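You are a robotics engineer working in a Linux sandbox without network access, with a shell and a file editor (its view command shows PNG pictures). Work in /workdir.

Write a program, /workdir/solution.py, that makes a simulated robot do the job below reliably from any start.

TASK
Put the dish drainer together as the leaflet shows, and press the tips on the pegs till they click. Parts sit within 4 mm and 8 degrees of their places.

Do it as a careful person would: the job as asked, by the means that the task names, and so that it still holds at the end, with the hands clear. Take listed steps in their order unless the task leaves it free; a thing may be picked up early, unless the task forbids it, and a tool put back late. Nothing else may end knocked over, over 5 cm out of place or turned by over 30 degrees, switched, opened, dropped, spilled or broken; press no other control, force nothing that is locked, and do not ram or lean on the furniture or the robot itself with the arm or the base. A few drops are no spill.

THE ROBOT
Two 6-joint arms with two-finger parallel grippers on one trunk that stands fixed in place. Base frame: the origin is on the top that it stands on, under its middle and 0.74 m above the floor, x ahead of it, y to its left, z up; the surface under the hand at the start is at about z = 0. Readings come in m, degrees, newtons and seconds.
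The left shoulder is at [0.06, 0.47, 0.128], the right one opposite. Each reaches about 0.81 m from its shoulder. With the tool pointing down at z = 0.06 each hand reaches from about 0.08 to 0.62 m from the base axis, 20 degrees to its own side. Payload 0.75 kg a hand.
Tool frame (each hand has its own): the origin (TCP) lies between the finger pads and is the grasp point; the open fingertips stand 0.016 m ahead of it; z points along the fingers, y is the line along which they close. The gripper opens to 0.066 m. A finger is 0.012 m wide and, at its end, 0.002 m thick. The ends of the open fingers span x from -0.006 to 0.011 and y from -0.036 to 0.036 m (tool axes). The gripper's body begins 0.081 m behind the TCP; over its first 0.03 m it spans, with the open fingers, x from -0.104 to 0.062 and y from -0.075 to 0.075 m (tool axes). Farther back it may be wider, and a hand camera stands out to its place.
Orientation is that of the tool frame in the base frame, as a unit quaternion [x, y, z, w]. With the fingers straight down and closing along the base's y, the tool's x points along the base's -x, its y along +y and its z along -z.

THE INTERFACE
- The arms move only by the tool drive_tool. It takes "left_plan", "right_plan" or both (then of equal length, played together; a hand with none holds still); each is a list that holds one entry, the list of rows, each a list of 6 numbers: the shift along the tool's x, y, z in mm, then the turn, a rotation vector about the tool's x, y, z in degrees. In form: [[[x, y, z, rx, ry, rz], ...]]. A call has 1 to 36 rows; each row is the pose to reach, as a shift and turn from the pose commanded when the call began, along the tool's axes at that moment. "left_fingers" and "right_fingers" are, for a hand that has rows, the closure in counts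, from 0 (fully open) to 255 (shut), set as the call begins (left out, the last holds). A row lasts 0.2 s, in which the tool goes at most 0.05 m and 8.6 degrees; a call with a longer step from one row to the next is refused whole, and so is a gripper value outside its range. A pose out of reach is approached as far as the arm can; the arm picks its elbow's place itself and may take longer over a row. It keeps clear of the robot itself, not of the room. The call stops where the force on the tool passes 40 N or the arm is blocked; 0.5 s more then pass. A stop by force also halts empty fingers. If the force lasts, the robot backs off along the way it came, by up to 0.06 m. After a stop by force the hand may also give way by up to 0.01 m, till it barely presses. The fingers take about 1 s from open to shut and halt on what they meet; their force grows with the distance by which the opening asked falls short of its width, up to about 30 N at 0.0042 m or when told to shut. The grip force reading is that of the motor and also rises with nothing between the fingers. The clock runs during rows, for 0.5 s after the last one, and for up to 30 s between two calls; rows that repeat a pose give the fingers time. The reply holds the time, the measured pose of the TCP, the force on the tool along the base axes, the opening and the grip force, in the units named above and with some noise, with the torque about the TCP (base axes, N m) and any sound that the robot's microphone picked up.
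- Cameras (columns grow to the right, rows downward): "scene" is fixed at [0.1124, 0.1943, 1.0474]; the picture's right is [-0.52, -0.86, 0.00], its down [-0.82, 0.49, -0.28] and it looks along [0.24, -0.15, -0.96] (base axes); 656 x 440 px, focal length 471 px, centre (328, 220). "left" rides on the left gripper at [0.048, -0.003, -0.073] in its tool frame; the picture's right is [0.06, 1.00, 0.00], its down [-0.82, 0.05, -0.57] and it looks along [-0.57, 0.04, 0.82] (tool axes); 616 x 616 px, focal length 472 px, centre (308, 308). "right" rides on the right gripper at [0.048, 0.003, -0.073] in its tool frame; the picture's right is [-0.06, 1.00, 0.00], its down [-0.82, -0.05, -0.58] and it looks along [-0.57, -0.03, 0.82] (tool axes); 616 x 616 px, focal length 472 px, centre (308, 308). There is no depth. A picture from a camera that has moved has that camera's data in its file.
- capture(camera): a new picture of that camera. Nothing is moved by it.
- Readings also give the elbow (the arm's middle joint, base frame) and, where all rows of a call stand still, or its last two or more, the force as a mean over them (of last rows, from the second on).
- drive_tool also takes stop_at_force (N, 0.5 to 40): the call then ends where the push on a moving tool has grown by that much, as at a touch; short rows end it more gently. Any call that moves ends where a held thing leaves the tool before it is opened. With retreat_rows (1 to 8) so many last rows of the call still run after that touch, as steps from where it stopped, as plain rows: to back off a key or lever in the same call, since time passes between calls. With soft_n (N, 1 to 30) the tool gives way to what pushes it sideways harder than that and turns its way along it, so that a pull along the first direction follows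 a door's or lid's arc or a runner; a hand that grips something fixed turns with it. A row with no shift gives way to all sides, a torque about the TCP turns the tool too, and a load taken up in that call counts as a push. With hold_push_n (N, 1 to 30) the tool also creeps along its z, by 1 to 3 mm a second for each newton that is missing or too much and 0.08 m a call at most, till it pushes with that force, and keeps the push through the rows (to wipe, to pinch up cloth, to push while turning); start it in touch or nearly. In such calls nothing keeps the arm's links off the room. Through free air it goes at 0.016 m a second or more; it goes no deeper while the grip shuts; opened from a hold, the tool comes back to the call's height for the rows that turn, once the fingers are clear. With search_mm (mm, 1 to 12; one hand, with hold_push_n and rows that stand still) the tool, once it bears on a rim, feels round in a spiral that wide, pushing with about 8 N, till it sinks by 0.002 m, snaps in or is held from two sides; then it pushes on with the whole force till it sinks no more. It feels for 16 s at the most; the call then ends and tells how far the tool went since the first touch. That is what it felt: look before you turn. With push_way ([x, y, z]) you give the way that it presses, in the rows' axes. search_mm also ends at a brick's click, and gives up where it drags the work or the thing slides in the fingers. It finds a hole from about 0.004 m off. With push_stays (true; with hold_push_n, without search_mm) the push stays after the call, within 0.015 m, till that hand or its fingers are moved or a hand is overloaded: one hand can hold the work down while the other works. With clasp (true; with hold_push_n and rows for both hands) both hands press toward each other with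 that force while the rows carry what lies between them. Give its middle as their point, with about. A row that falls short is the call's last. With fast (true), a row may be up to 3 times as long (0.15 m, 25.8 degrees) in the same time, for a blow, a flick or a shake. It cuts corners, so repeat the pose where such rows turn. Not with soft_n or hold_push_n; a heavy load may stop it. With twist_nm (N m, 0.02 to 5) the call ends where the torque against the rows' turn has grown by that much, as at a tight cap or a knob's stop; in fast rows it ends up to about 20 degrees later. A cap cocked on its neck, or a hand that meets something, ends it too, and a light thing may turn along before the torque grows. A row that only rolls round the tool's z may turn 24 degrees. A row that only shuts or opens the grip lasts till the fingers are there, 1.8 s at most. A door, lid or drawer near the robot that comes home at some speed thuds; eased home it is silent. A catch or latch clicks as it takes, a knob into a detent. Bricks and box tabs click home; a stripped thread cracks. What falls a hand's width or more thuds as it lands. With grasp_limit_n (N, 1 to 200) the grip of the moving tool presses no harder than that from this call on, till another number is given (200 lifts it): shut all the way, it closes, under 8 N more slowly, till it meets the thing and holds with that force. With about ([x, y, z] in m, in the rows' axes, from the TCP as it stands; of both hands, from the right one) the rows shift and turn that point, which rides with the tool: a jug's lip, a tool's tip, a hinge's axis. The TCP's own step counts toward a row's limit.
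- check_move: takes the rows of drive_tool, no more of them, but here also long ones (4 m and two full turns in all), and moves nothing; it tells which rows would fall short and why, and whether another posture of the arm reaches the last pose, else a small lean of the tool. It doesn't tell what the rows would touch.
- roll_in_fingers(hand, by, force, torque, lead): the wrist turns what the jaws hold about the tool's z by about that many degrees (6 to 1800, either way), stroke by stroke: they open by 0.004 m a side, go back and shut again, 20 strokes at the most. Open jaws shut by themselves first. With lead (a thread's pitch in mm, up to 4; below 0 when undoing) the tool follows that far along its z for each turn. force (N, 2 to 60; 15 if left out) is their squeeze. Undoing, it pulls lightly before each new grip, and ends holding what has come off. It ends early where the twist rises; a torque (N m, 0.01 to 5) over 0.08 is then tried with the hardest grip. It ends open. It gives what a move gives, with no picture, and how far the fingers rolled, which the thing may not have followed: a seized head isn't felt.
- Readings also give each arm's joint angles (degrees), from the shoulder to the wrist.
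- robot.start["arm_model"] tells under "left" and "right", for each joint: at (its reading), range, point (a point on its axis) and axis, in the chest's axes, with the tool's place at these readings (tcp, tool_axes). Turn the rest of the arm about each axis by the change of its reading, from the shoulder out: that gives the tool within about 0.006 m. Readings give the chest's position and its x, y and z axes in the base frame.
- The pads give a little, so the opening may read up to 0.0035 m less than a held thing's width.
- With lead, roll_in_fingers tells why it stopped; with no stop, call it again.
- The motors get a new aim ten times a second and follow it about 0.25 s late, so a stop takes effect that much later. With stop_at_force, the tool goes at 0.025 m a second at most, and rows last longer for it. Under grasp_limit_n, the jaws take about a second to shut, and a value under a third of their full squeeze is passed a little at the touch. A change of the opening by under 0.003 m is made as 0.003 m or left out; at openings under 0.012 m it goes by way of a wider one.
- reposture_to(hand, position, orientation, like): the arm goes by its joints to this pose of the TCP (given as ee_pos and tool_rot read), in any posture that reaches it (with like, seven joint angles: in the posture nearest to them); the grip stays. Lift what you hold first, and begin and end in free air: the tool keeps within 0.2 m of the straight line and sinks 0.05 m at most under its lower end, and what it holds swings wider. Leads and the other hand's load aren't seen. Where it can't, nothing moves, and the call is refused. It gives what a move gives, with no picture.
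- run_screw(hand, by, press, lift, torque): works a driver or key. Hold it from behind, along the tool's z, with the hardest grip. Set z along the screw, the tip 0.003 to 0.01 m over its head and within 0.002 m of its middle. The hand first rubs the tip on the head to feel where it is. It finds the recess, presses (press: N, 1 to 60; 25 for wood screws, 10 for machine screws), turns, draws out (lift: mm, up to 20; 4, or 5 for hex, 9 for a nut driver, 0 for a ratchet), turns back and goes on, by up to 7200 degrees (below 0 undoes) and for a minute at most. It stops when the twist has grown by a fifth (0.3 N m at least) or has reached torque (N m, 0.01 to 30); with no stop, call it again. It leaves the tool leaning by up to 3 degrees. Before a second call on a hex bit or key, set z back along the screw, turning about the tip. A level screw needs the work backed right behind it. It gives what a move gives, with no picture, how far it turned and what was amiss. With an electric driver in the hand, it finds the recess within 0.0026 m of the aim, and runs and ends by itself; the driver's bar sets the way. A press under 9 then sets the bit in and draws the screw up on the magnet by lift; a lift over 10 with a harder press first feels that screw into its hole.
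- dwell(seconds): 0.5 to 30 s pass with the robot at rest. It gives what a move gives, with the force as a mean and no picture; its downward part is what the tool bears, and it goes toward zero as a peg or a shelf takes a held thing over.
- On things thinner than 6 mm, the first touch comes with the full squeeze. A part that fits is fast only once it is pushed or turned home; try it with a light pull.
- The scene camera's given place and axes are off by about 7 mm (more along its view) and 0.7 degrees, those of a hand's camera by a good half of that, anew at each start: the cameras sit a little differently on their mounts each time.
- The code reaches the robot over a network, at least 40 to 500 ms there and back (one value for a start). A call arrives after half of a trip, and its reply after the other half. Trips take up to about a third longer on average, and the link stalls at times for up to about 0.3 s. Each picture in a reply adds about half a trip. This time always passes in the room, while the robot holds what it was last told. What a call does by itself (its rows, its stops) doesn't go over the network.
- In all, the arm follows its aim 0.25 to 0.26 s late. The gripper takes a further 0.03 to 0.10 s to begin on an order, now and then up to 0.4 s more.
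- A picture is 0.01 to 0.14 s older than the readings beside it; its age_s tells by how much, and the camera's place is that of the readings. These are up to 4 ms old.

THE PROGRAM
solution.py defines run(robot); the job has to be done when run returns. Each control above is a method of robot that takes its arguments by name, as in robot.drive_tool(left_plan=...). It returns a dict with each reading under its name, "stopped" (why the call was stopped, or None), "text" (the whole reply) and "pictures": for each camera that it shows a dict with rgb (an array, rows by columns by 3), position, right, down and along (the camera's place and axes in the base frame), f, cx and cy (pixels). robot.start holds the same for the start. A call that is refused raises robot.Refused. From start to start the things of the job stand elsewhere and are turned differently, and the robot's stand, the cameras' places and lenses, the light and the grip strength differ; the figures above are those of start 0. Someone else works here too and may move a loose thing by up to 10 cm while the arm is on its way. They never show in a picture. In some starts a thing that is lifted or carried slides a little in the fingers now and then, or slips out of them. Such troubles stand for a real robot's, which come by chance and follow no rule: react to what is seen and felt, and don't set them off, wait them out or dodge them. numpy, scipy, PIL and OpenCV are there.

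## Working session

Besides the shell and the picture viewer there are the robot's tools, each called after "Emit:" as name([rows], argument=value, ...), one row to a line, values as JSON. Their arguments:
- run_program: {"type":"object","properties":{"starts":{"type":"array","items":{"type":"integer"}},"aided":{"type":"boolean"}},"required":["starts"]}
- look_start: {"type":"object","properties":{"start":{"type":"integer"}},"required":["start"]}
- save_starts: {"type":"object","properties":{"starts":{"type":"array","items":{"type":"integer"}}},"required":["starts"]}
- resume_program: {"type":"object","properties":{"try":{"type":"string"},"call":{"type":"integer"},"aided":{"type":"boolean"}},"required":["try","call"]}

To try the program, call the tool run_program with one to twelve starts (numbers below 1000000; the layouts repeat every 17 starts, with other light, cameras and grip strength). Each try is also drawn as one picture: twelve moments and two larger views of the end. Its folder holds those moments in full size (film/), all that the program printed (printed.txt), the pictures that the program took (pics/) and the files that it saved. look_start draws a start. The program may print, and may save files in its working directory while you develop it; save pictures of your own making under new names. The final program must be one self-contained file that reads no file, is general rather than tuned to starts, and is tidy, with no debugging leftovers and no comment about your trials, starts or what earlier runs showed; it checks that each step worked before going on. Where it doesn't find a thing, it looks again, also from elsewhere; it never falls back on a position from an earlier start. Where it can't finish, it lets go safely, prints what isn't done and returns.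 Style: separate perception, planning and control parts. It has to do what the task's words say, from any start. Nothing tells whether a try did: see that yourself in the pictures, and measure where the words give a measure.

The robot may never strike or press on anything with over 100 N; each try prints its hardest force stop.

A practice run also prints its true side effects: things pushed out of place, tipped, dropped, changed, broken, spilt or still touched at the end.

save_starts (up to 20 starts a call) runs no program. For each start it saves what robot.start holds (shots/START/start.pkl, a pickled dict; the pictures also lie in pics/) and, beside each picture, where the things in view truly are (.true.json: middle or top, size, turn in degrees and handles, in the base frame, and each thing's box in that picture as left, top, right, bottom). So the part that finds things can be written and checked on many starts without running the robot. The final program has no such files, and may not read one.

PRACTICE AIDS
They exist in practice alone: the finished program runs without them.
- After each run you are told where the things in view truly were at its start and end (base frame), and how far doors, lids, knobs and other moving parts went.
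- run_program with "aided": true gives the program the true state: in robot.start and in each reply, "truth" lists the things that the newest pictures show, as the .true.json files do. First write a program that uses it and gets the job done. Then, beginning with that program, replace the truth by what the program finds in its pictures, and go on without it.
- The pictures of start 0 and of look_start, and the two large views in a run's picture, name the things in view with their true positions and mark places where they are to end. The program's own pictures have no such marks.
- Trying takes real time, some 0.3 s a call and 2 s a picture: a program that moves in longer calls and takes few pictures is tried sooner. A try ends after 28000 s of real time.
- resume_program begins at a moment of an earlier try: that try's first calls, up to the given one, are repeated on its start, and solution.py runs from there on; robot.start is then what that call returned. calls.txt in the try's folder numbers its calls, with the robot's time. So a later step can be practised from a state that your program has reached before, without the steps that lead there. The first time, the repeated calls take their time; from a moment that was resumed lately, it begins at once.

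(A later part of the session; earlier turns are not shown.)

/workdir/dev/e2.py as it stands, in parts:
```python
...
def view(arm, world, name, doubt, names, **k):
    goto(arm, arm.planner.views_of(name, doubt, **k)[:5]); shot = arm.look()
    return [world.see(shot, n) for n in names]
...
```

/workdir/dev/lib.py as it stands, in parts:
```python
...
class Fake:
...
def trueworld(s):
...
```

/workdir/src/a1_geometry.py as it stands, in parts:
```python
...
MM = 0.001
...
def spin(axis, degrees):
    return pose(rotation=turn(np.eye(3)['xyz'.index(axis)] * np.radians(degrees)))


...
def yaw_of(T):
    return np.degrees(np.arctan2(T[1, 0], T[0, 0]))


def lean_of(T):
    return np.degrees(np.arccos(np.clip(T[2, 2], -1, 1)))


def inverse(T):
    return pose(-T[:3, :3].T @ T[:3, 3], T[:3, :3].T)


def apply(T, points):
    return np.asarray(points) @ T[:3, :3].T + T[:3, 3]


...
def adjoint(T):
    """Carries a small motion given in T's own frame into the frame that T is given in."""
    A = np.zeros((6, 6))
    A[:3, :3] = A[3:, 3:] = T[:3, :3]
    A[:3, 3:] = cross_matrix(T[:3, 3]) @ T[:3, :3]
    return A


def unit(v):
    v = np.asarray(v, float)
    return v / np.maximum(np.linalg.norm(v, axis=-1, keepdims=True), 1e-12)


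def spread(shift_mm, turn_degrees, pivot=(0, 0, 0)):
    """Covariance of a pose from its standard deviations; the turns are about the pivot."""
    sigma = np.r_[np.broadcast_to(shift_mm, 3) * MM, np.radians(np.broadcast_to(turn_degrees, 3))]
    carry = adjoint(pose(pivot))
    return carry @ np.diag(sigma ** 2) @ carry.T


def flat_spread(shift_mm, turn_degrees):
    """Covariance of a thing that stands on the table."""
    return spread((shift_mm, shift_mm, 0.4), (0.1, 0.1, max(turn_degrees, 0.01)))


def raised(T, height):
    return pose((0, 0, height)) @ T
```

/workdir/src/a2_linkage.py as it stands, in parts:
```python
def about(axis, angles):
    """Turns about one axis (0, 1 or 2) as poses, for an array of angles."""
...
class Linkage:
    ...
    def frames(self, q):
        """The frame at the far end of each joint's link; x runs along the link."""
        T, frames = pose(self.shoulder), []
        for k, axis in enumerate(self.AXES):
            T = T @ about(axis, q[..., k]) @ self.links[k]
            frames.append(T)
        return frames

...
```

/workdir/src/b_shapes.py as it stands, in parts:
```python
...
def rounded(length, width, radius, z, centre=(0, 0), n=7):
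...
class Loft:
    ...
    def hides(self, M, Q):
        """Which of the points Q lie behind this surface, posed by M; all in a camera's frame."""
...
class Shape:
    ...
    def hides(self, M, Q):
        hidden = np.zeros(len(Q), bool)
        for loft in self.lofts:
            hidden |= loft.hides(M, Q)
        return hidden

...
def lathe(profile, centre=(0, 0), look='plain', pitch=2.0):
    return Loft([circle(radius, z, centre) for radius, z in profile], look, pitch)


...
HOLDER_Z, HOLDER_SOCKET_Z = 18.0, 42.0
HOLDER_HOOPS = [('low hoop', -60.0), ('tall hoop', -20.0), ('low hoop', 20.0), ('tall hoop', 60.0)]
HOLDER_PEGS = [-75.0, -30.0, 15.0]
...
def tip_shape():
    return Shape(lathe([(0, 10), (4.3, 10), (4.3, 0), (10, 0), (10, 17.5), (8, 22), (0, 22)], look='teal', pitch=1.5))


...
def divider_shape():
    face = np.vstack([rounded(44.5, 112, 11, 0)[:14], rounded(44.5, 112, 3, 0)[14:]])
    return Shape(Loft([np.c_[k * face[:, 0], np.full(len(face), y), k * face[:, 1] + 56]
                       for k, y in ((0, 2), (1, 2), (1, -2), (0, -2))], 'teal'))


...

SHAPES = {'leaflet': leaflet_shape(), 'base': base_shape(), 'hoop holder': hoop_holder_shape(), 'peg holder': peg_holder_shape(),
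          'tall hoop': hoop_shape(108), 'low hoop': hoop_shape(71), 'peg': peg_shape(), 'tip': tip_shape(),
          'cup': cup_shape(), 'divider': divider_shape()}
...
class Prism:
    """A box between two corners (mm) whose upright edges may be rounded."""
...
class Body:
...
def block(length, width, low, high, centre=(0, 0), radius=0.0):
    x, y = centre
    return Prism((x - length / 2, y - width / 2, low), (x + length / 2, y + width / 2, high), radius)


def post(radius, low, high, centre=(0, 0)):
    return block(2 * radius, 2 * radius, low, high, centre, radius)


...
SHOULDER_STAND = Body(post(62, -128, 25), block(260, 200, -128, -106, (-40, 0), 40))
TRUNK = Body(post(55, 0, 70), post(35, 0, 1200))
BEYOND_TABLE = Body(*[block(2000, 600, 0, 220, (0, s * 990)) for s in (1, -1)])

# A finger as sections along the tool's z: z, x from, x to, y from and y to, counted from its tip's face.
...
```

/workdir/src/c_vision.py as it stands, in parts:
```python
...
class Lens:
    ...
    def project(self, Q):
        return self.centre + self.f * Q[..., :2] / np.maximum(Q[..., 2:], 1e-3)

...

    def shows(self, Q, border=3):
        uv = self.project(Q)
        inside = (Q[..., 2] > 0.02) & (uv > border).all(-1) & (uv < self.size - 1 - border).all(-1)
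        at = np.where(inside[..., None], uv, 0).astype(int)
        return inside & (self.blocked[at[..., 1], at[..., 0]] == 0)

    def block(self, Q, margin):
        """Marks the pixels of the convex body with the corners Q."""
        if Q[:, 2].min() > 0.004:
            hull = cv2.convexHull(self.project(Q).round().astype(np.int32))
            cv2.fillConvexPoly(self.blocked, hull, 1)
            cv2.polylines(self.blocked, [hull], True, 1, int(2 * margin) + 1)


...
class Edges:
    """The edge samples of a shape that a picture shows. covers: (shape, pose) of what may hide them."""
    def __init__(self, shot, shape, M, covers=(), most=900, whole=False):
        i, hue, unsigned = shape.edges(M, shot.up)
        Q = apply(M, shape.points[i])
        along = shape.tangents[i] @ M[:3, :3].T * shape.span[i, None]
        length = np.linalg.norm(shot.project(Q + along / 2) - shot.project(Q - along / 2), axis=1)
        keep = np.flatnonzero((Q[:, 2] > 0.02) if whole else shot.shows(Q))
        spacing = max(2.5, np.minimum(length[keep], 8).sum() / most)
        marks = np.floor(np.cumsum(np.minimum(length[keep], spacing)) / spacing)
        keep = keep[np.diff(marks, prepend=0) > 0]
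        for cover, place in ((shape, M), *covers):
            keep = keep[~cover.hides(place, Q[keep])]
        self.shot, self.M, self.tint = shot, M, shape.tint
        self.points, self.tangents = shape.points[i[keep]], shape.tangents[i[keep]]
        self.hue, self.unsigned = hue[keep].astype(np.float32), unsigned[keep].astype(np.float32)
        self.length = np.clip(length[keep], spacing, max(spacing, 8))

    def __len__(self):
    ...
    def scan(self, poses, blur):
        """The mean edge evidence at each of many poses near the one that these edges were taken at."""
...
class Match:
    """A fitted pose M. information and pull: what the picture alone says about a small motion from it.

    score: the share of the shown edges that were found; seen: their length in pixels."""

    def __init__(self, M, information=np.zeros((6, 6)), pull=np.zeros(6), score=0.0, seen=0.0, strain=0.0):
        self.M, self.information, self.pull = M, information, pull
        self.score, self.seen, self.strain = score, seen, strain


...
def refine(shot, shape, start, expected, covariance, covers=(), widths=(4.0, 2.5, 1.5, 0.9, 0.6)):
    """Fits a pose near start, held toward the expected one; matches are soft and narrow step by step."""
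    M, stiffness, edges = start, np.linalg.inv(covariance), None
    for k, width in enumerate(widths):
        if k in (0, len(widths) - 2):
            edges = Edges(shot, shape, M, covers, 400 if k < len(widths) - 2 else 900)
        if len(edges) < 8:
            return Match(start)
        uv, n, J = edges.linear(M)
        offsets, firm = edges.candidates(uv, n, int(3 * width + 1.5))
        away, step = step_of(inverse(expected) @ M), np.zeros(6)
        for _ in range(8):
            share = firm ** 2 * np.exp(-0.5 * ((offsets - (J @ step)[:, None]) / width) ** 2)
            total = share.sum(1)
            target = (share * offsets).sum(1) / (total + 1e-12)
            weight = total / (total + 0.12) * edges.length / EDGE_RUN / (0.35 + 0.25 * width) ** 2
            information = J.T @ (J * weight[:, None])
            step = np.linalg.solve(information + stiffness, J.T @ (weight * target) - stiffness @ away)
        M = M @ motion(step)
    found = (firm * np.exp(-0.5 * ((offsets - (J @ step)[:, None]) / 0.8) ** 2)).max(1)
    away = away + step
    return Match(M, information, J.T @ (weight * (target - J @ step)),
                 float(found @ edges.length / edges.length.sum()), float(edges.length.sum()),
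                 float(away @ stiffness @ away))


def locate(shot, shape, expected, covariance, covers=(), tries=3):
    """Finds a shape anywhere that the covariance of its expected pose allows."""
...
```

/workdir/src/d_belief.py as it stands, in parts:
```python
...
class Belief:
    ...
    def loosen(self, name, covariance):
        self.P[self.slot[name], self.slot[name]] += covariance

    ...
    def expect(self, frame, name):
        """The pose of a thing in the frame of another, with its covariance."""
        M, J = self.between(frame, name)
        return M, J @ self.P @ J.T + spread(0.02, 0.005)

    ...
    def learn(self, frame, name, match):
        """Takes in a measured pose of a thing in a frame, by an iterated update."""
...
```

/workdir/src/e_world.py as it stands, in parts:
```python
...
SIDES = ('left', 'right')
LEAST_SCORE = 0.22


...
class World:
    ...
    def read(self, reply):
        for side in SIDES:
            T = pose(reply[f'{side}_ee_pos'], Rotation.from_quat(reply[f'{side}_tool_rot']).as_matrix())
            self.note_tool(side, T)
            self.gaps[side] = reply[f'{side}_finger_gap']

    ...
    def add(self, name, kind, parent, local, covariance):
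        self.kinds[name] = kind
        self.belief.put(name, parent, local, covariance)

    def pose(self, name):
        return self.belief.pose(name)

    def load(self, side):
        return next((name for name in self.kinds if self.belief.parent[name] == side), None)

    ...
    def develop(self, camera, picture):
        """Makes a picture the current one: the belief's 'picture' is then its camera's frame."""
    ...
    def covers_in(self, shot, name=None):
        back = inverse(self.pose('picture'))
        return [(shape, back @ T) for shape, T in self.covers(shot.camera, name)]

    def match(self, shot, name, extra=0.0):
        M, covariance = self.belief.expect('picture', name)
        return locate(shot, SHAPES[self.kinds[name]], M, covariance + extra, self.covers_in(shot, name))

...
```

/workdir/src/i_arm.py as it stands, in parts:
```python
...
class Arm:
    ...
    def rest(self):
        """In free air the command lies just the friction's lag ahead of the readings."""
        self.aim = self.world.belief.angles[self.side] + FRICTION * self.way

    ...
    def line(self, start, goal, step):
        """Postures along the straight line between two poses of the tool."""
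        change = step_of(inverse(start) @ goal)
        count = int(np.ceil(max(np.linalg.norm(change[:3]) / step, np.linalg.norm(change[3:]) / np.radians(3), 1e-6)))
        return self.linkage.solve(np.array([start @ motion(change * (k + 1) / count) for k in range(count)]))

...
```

```bash
cd /workdir; python - <<'E'
p='src/b_shapes.py'; s=open(p).read()
s=s.replace("""    return Shape(lathe([(0, 10), (4.3, 10), (4.3, 0), (10, 0), (10, 17.5), (8, 22), (0, 22)], look='teal', pitch=1.5))""",
"""    profile = [(0, 10), (4.3, 10), (4.3, 0), (7.5, 0), (9.8, 1.7), (9.8, 17.5), (8, 21.8), (0, 21.8)]
    return Shape(lathe(profile, look='teal', pitch=1.5))""")
s=s.replace("np.vstack([rounded(44.5, 112, 11, 0)[:14], rounded(44.5, 112, 3, 0)[14:]])","np.vstack([rounded(44.8, 112, 12, 0)[:14], rounded(44.8, 112, 4, 0)[14:]])")
s=s.replace("""TRUNK = Body(post(55, 0, 70), post(35, 0, 1200))
BEYOND_TABLE = Body(*[block(2000, 600, 0, 220, (0, s * 990)) for s in (1, -1)])
""","""TRUNK = Body(post(55, 0, 90), Prism((-30, -45, 0), (30, 45, 750), 30, pose((0, 0, 0.06)) @ spin('y', -17)))

# Room that the arms keep out of: for good, and until it is known what stands there.
BEYOND_TABLE = Body(Prism((-1000, -1300, 0), (1000, -690, 220)), Prism((-1000, 730, 0), (1000, 1300, 1200)),
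                    Prism((830, -1300, 0), (1300, 1300, 1200)))
UNSEEN_PARTS = Body(Prism((90, -620, 0), (800, 620, 135)))
UNSEEN_LEAFLET = Body(Prism((490, -350, 0), (800, 350, 270)))
""")
open(p,'w').write(s)

p='src/c_vision.py'; s=open(p).read()
s=s.replace('''        keep = np.flatnonzero((Q[:, 2] > 0.02) if whole else shot.shows(Q))
        spacing = max(2.5, np.minimum(length[keep], 8).sum() / most)
        marks = np.floor(np.cumsum(np.minimum(length[keep], spacing)) / spacing)
        keep = keep[np.diff(marks, prepend=0) > 0]
        for cover, place in ((shape, M), *covers):
            keep = keep[~cover.hides(place, Q[keep])]
''','''        keep = np.flatnonzero((Q[:, 2] > 0.02) if whole else shot.shows(Q))
        self.share = len(keep) / max(len(Q), 1)
        spacing = max(2.5, np.minimum(length[keep], 8).sum() / most)
        marks = np.floor(np.cumsum(np.minimum(length[keep], spacing)) / spacing)
        keep = keep[np.diff(marks, prepend=0) > 0]
        keep = keep[~shape.hides(M, Q[keep])]
        self.share /= max(len(keep), 1)
        for cover, place in covers:
            keep = keep[~cover.hides(place, Q[keep])]
        self.share *= len(keep)
''')
s=s.replace('''    score: the share of the shown edges that were found; seen: their length in pixels."""

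    def __init__(self, M, information=np.zeros((6, 6)), pull=np.zeros(6), score=0.0, seen=0.0, strain=0.0):
        self.M, self.information, self.pull = M, information, pull
        self.score, self.seen, self.strain = score, seen, strain
''','''    score: how much of the edges in view was found; seen: their length in pixels; share: how much of
    the shape is in view; strain: the squared distance from the expected pose in standard deviations."""

    def __init__(self, M, information=np.zeros((6, 6)), pull=np.zeros(6), score=0.0, seen=0.0, share=0.0, strain=0.0):
        self.M, self.information, self.pull = M, information, pull
        self.score, self.seen, self.share, self.strain = score, seen, share, strain
''')
s=s.replace("float(edges.length.sum()),\n","float(edges.length.sum()), edges.share,\n")
open(p,'w').write(s)

p='src/e_world.py'; s=open(p).read()
s=s[:s.index("    def match(self, shot, name, extra=0.0):")]+'''    def match(self, shot, name, slack=0.0):
        M, covariance = self.belief.expect('picture', name)
        return locate(shot, SHAPES[self.kinds[name]], M, covariance + slack, self.covers_in(shot, name))

    def slack(self, name):
        """How far a thing may have shifted unnoticed, for where it is."""
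        kind, parent = self.kinds[name], self.belief.parent[name]
        turning = np.array([1, 1, 0.002 if kind in ROUND else 1])
        if parent in SIDES:
            return spread(3, 6 * turning, inverse(self.belief.local[name])[:3, 3] + [0, 0, 0])
        if parent is None and lean_of(self.pose(name)) < 1:
            return flat_spread(6, 3 * turning[2])
        return spread(1.5 if parent else 4, 2.5 * turning)

    def see(self, shot, name):
        """Measures a thing where it is expected, or near. True: it is there; False: it isn't; None: not in view."""
        match = self.match(shot, name)
        if match.seen < 60 or match.share < 0.12:
            return None
        if match.score < GOOD_SCORE or match.strain > 18:
            wider = self.match(shot, name, self.slack(name))
            gain = wider.score - match.score + (0.08 if match.strain > 18 else 0)
            if gain > 0.06 and wider.score > LEAST_SCORE + 0.05 and wider.strain < 25 and wider.seen >= 60:
                self.belief.loosen(name, self.slack(name))
                match = wider
        if match.score < LEAST_SCORE or match.strain > 30:
            return False if match.share > 0.35 else None
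        self.belief.learn('picture', name, match)
        return True
'''
s=s.replace("LEAST_SCORE = 0.22\n","LEAST_SCORE, GOOD_SCORE = 0.22, 0.45\nROUND = ('peg', 'tip')\n")
s=s.replace("inverse(self.belief.local[name])[:3, 3] + [0, 0, 0]","inverse(self.belief.local[name])[:3, 3]")
s=s.replace('''    def pose(self, name):
        return self.belief.pose(name)
''','''    def forget(self, name):
        """Drops a thing and all that sits in it."""
        for child in self.children(name):
            self.forget(child)
        self.kinds.pop(name, None)

    def children(self, parent):
        return [name for name in self.kinds if self.belief.parent[name] == parent]

    def pose(self, name):
        return self.belief.pose(name)
''')
s=s.replace("return next((name for name in self.kinds if self.belief.parent[name] == side), None)","return next(iter(self.children(side)), None)")
open(p,'w').write(s)
E
cat > src/f_search.py <<'E'


# ======================================================================================
# Perception 4: searching a picture for things whose place isn't known.
# ======================================================================================

WORK_AREA = np.array([[0.02, -0.62], [0.78, 0.6]])
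GRAIN = {'leaflet': 0.014, 'base': 0.011, 'hoop holder': 0.008, 'peg holder': 0.008, 'cup': 0.0045,
         'tall hoop': 0.005, 'low hoop': 0.005, 'divider': 0.006, 'peg': 0.004, 'tip': 0.004}


class Rest:
    """A way for a thing to rest on a level face, and the yaws (degrees) that then look different."""

    def __init__(self, kind, tilt=np.eye(4), yaws=(0, 360)):
        shape = SHAPES[kind]
        self.kind, self.pose = kind, raised(tilt, -apply(tilt, shape.vertices)[:, 2].min())
        self.middle = apply(self.pose, shape.middle)
        self.yaw_step = 1.3 * GRAIN[kind] / shape.reach * (yaws[1] > yaws[0])
        self.yaws = np.arange(*np.radians(yaws), self.yaw_step) if self.yaw_step else np.zeros(1)

    def at(self, places, yaws):
        """Poses with the middle at each of the places, for each of the yaws."""
        T = np.repeat(about(2, yaws) @ pose(-self.middle) @ self.pose, len(places), 0)
        T[:, :3, 3] += np.tile(places, (len(yaws), 1))
        return T


STANDING = {'leaflet': Rest('leaflet', yaws=(-135, -45)), 'base': Rest('base'), 'peg holder': Rest('peg holder'),
            'hoop holder': Rest('hoop holder', yaws=(0, 180)), 'cup': Rest('cup', yaws=(0, 180)),
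            'tip': Rest('tip', yaws=(0, 0))}


def grid_over(area, step, z):
    x, y = np.meshgrid(*[np.arange(low, high, step) for low, high in area.T])
    return np.c_[x.ravel(), y.ravel(), np.full(x.size, z)]


def in_plain_view(world, shot, points):
    Q = apply(inverse(world.pose('picture')), points)
    shown = shot.shows(Q)
    for shape, M in world.covers_in(shot):
        shown[shown] = ~shape.hides(M, Q[shown])
    return shown


def sweep(world, shot, rest, places, most):
    """The likeliest poses of a thing that rests in a given way, with its middle at one of the places."""
    shape, back, grain = SHAPES[rest.kind], inverse(world.pose('picture')), GRAIN[rest.kind]
    sectors = np.array_split(rest.yaws, int(np.ceil(np.ptp(rest.yaws) / 0.5)) or 1)
    tiles = np.unique(np.floor(unit(apply(back, places))[:, :2] / 0.25), axis=0, return_inverse=True)[1].ravel()
    merits, poses = [np.zeros(0)], [np.zeros((0, 4, 4))]
    for near in (places[tiles == tile] for tile in np.unique(tiles)):
        for sector in sectors:
            M = back @ rest.at(near.mean(0, keepdims=True), sector.mean(keepdims=True))[0]
            edges = Edges(shot, shape, M, most=70, whole=True)
            if len(edges) >= 6:
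                T = rest.at(near, sector)
                merit = edges.scan(back @ T, max(1.3, grain * shot.f / apply(M, shape.middle)[2]))
                best = np.argsort(-merit)[:60]
                merits.append(merit[best])
                poses.append(T[best])
    merits, poses, chosen = np.concatenate(merits), np.concatenate(poses), []
    corners = poses[:, :3, :3] @ shape.vertices[::len(shape.vertices) // 8].T + poses[:, :3, 3:]
    while len(chosen) < most and len(merits) and np.isfinite(merits.max()):
        best = merits.argmax()
        chosen.append(poses[best])
        merits[np.linalg.norm(corners - corners[best], axis=1).max(1) < 4 * grain] = -np.inf
    return chosen


def sightings(world, shot, rest, area=WORK_AREA, most=8):
    """(match, pose in the room) for the likeliest places of a thing in a picture, the best first."""
    shape, grain, back = SHAPES[rest.kind], GRAIN[rest.kind], inverse(world.pose('picture'))
    places = grid_over(area, 1.3 * grain, rest.middle[2])
    if rest.kind not in ('base', 'leaflet'):
        places = places[in_plain_view(world, shot, places)]
    places = places[shot.shows(apply(back, places), -shot.size[0] // 8) | (rest.kind in ('base', 'leaflet'))]
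    if not len(places):
        return []
    doubt = np.sqrt(np.diag(world.belief.expect(None, 'picture')[1]))
    tilt, depth = np.degrees(doubt[3:].max()), doubt[:3].max() / MM
    near = spread((grain / MM * 0.8, grain / MM * 0.8, depth + 0.3), (tilt, tilt, np.degrees(0.6 * rest.yaw_step) + 0.01))
    covers, found = world.covers_in(shot), []
    for T in sweep(world, shot, rest, places, most):
        own = adjoint(inverse(pose(-T[:3, :3].T @ (apply(T, shape.middle) - T[:3, 3]) * 0, T[:3, :3])))
        about_middle = adjoint(pose(shape.middle, T[:3, :3].T))
        found.append((locate(shot, shape, back @ T, about_middle @ near @ about_middle.T, covers, 1), T))
    return sorted(found, key=lambda item: -item[0].score * min(1.0, item[0].share / 0.6))
E
python - <<'E'
p='/workdir/src/f_search.py'; s=open(p).read()
s=s.replace("""        own = adjoint(inverse(pose(-T[:3, :3].T @ (apply(T, shape.middle) - T[:3, 3]) * 0, T[:3, :3])))
""","")
s=s.replace("""    if rest.kind not in ('base', 'leaflet'):
        places = places[in_plain_view(world, shot, places)]
    places = places[shot.shows(apply(back, places), -shot.size[0] // 8) | (rest.kind in ('base', 'leaflet'))]
""","""    if shape.reach > 0.15:
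        places = places[shot.frames(apply(back, places))]
    else:
        places = places[in_plain_view(world, shot, places)]
""")
open(p,'w').write(s)
p='/workdir/src/c_vision.py'; s=open(p).read()
old=s[s.index("    def shows(self, Q, border=3):"):s.index("    def block(self")]
s=s.replace(old,'''    def frames(self, Q, border=3):
        uv = self.project(Q)
        return (Q[..., 2] > 0.02) & (uv > border).all(-1) & (uv < self.size - 1 - border).all(-1)

    def shows(self, Q):
        inside = self.frames(Q)
        at = np.where(inside[..., None], self.project(Q), 0).astype(int)
        return inside & (self.blocked[at[..., 1], at[..., 0]] == 0)

''')
open(p,'w').write(s)
E
cat > dev/s1.py <<'E'
from lib import *
import sys,time
cams=sys.argv[1].split(',')
for s in map(int,sys.argv[2:]):
    T=trueworld(s); st=Fake(s).start
    for cam in cams:
        w=World(Fake(s)); shot=w.develop(cam,st['pictures'][cam]); back=inverse(w.pose('picture')); line=[]; t0=time.time()
        for kind in ['base','leaflet','hoop holder','peg holder','cup','tip']:
            span={'tip':0,'hoop holder':180,'cup':180}.get(kind,360); out=[]; nf=0; first=None
            for mt,P in sightings(w,shot,STANDING[kind]):
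                Q=inverse(back)@mt.M
                tr=[T.pose(n) for n,k in T.kinds.items() if k==kind]
                ok=any(np.linalg.norm((Q-x)[:2,3])<(.035 if cam=='scene' else .06) and (kind=='tip' or abs((yaw_of(Q)-yaw_of(x)+span/2)%span-span/2)<10) for x in tr)
                if ok and first is None: first=Q
                if (ok and (kind=='tip' or first is Q)) or (not ok and nf<1 and mt.share>.3): out.append('%s%d/%d'%('*' if ok else '',100*mt.score,100*mt.share)); nf+=not ok
            if first is not None and kind!='tip':
                w.add(kind,kind,None,first,flat_spread(1,1))
                for n in T.children(kind): w.add(n,T.kinds[n],kind,T.belief.local[n],spread(1,1))
            line.append((kind[0]+' '+' '.join(out)).ljust(16))
        print('%2d'%s,cam[0],'%.0f'%(time.time()-t0),'|'.join(line))
E
cd dev; python s1.py scene $(seq 0 16)
```

```text
 0 s 4 b *57/45 41/49  |l *48/92 34/85  |h *55/96 43/80  |p *50/76 28/73  |c *50/83 50/73  |t *62/100 *61/100 *60/100 15/100
 1 s 4 b *58/79 39/75  |l *41/93 34/80  |h *53/96 33/99  |p *50/100 36/100|c 42/73 *38/100 |t *52/100 *44/100 *41/100 18/73
 2 s 4 b *56/64 21/89  |l *41/94 29/94  |h *52/56 35/31  |p *53/75 13/97  |c *45/72 30/62  |t *48/100 *48/100 *47/100 11/91
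 3 s 3 b *58/100 44/100|l 28/61         |h *55/100 29/100|p 36/84         |c 32/90         |t *51/100 49/100 *49/100
 4 s 4 b *58/100 38/100|l *47/74 28/87  |h *55/86 35/65  |p *55/100 41/100|c *40/100 35/77 |t *57/100 *51/100 *47/100 18/77
 5 s 4 b *64/82 42/84  |l *50/59 35/84  |h *56/83 30/90  |p 42/70         |c 30/80         |t *70/100 *64/100 *62/100 57/100
 6 s 4 b 15/100        |l *47/75 31/74  |h 17/65         |p *45/100 36/99 |c *55/100 30/100|t *68/100 *64/100 *61/100 *55/100 *52/100 10/100
 7 s 4 b *50/55 36/59  |l *46/78 34/87  |h 24/94         |p 16/98         |c *45/90 36/94  |t *47/100 *46/100 *46/100 36/100
 8 s 4 b 16/100        |l *51/71 34/77  |h 23/100        |p 21/100        |c *54/100 26/55 |t *66/100 *60/100 33/100 *23/100
 9 s 3 b *62/72 40/72  |l *44/73 30/55  |h 18/82         |p *49/97 17/100 |c *42/78 27/92  |t *50/100 *45/100 *43/100 16/100
10 s 4 b *60/100 37/100|l *45/65 26/73  |h 32/69         |p *51/88 37/95  |c *52/100 46/75 |t *60/100 *57/100 14/100
11 s 5 b *52/97 23/100 |l *48/54 38/70  |h *50/67 22/82  |p *39/100 32/100|c 39/86         |t *59/100 *56/100 *55/100 *51/100 21/66
12 s 4 b *55/67 23/86  |l *49/88 40/75  |h 26/57         |p 59/100        |c *42/99 34/78  |t *68/100 *67/100 *66/100 41/100
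13 s 4 b *60/100 36/100|l *46/49 32/57  |h *48/64 28/80  |p *57/85 42/84  |c 42/77         |t *64/100 *62/100 *61/100 6/85
14 s 4 b *56/87 36/89  |l *48/77 36/59  |h *53/90 44/67  |p 37/80         |c *54/100 30/80 |t *58/100 *55/100 33/65
15 s 4 b 14/100        |l *45/72 21/96  |h *48/97 37/74  |p *52/100 41/100|c *45/100 35/77 |t *53/100 *52/100 *51/100 *49/100 9/57
16 s 4 b 16/100        |l *46/84 35/71  |h 21/100        |p *46/100 35/100|c *53/99 35/90  |t *68/100 *65/100 *62/100 *61/100 17/52
```

```bash
cd /workdir; ls; wc -l src/*.py dev/*.py; cat build.sh
```

```text
__pycache__
build.sh
dev
pics
runs
shots
solution.py
src
start0
v
    97 src/a1_geometry.py
    69 src/a2_linkage.py
   339 src/b_shapes.py
   226 src/c_vision.py
    94 src/d_belief.py
   149 src/e_world.py
    89 src/f_search.py
   140 src/g_planner.py
   101 src/h_grasps.py
    99 src/i_arm.py
   128 src/j_job.py
    20 dev/a1.py
    20 dev/a2.py
    37 dev/a3.py
    13 dev/a4.py
    37 dev/e1.py
    73 dev/e2.py
    27 dev/e3.py
    17 dev/e4.py
    20 dev/f1.py
     9 dev/g1.py
     6 dev/g2.py
    15 dev/g3.py
    11 dev/g4.py
    13 dev/g5.py
    67 dev/harness.py
    19 dev/kin.py
    32 dev/lib.py
    13 dev/m1.py
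    30 dev/m2.py
    18 dev/m3.py
    17 dev/m4.py
     9 dev/m5.py
    22 dev/m6.py
    13 dev/m7.py
    13 dev/m8.py
    28 dev/m9.py
   122 dev/meas.py
    16 dev/mont.py
    20 dev/s1.py
    26 dev/see.py
    85 dev/shapes0.py
    11 dev/t1.py
    12 dev/t10.py
    13 dev/t11.py
    10 dev/t2.py
    23 dev/t3.py
     9 dev/t4.py
    32 dev/t5.py
    21 dev/t6.py
    14 dev/t7.py
    21 dev/t8.py
    22 dev/t9.py
    28 dev/u.py
    32 dev/xlib.py
  2647 total
#!/bin/bash
# build.sh [extra dev files]: concatenates src into solution.py
cd /workdir; cat src/*.py "$@" > solution.py; python -m py_compile solution.py && wc -l solution.py
```

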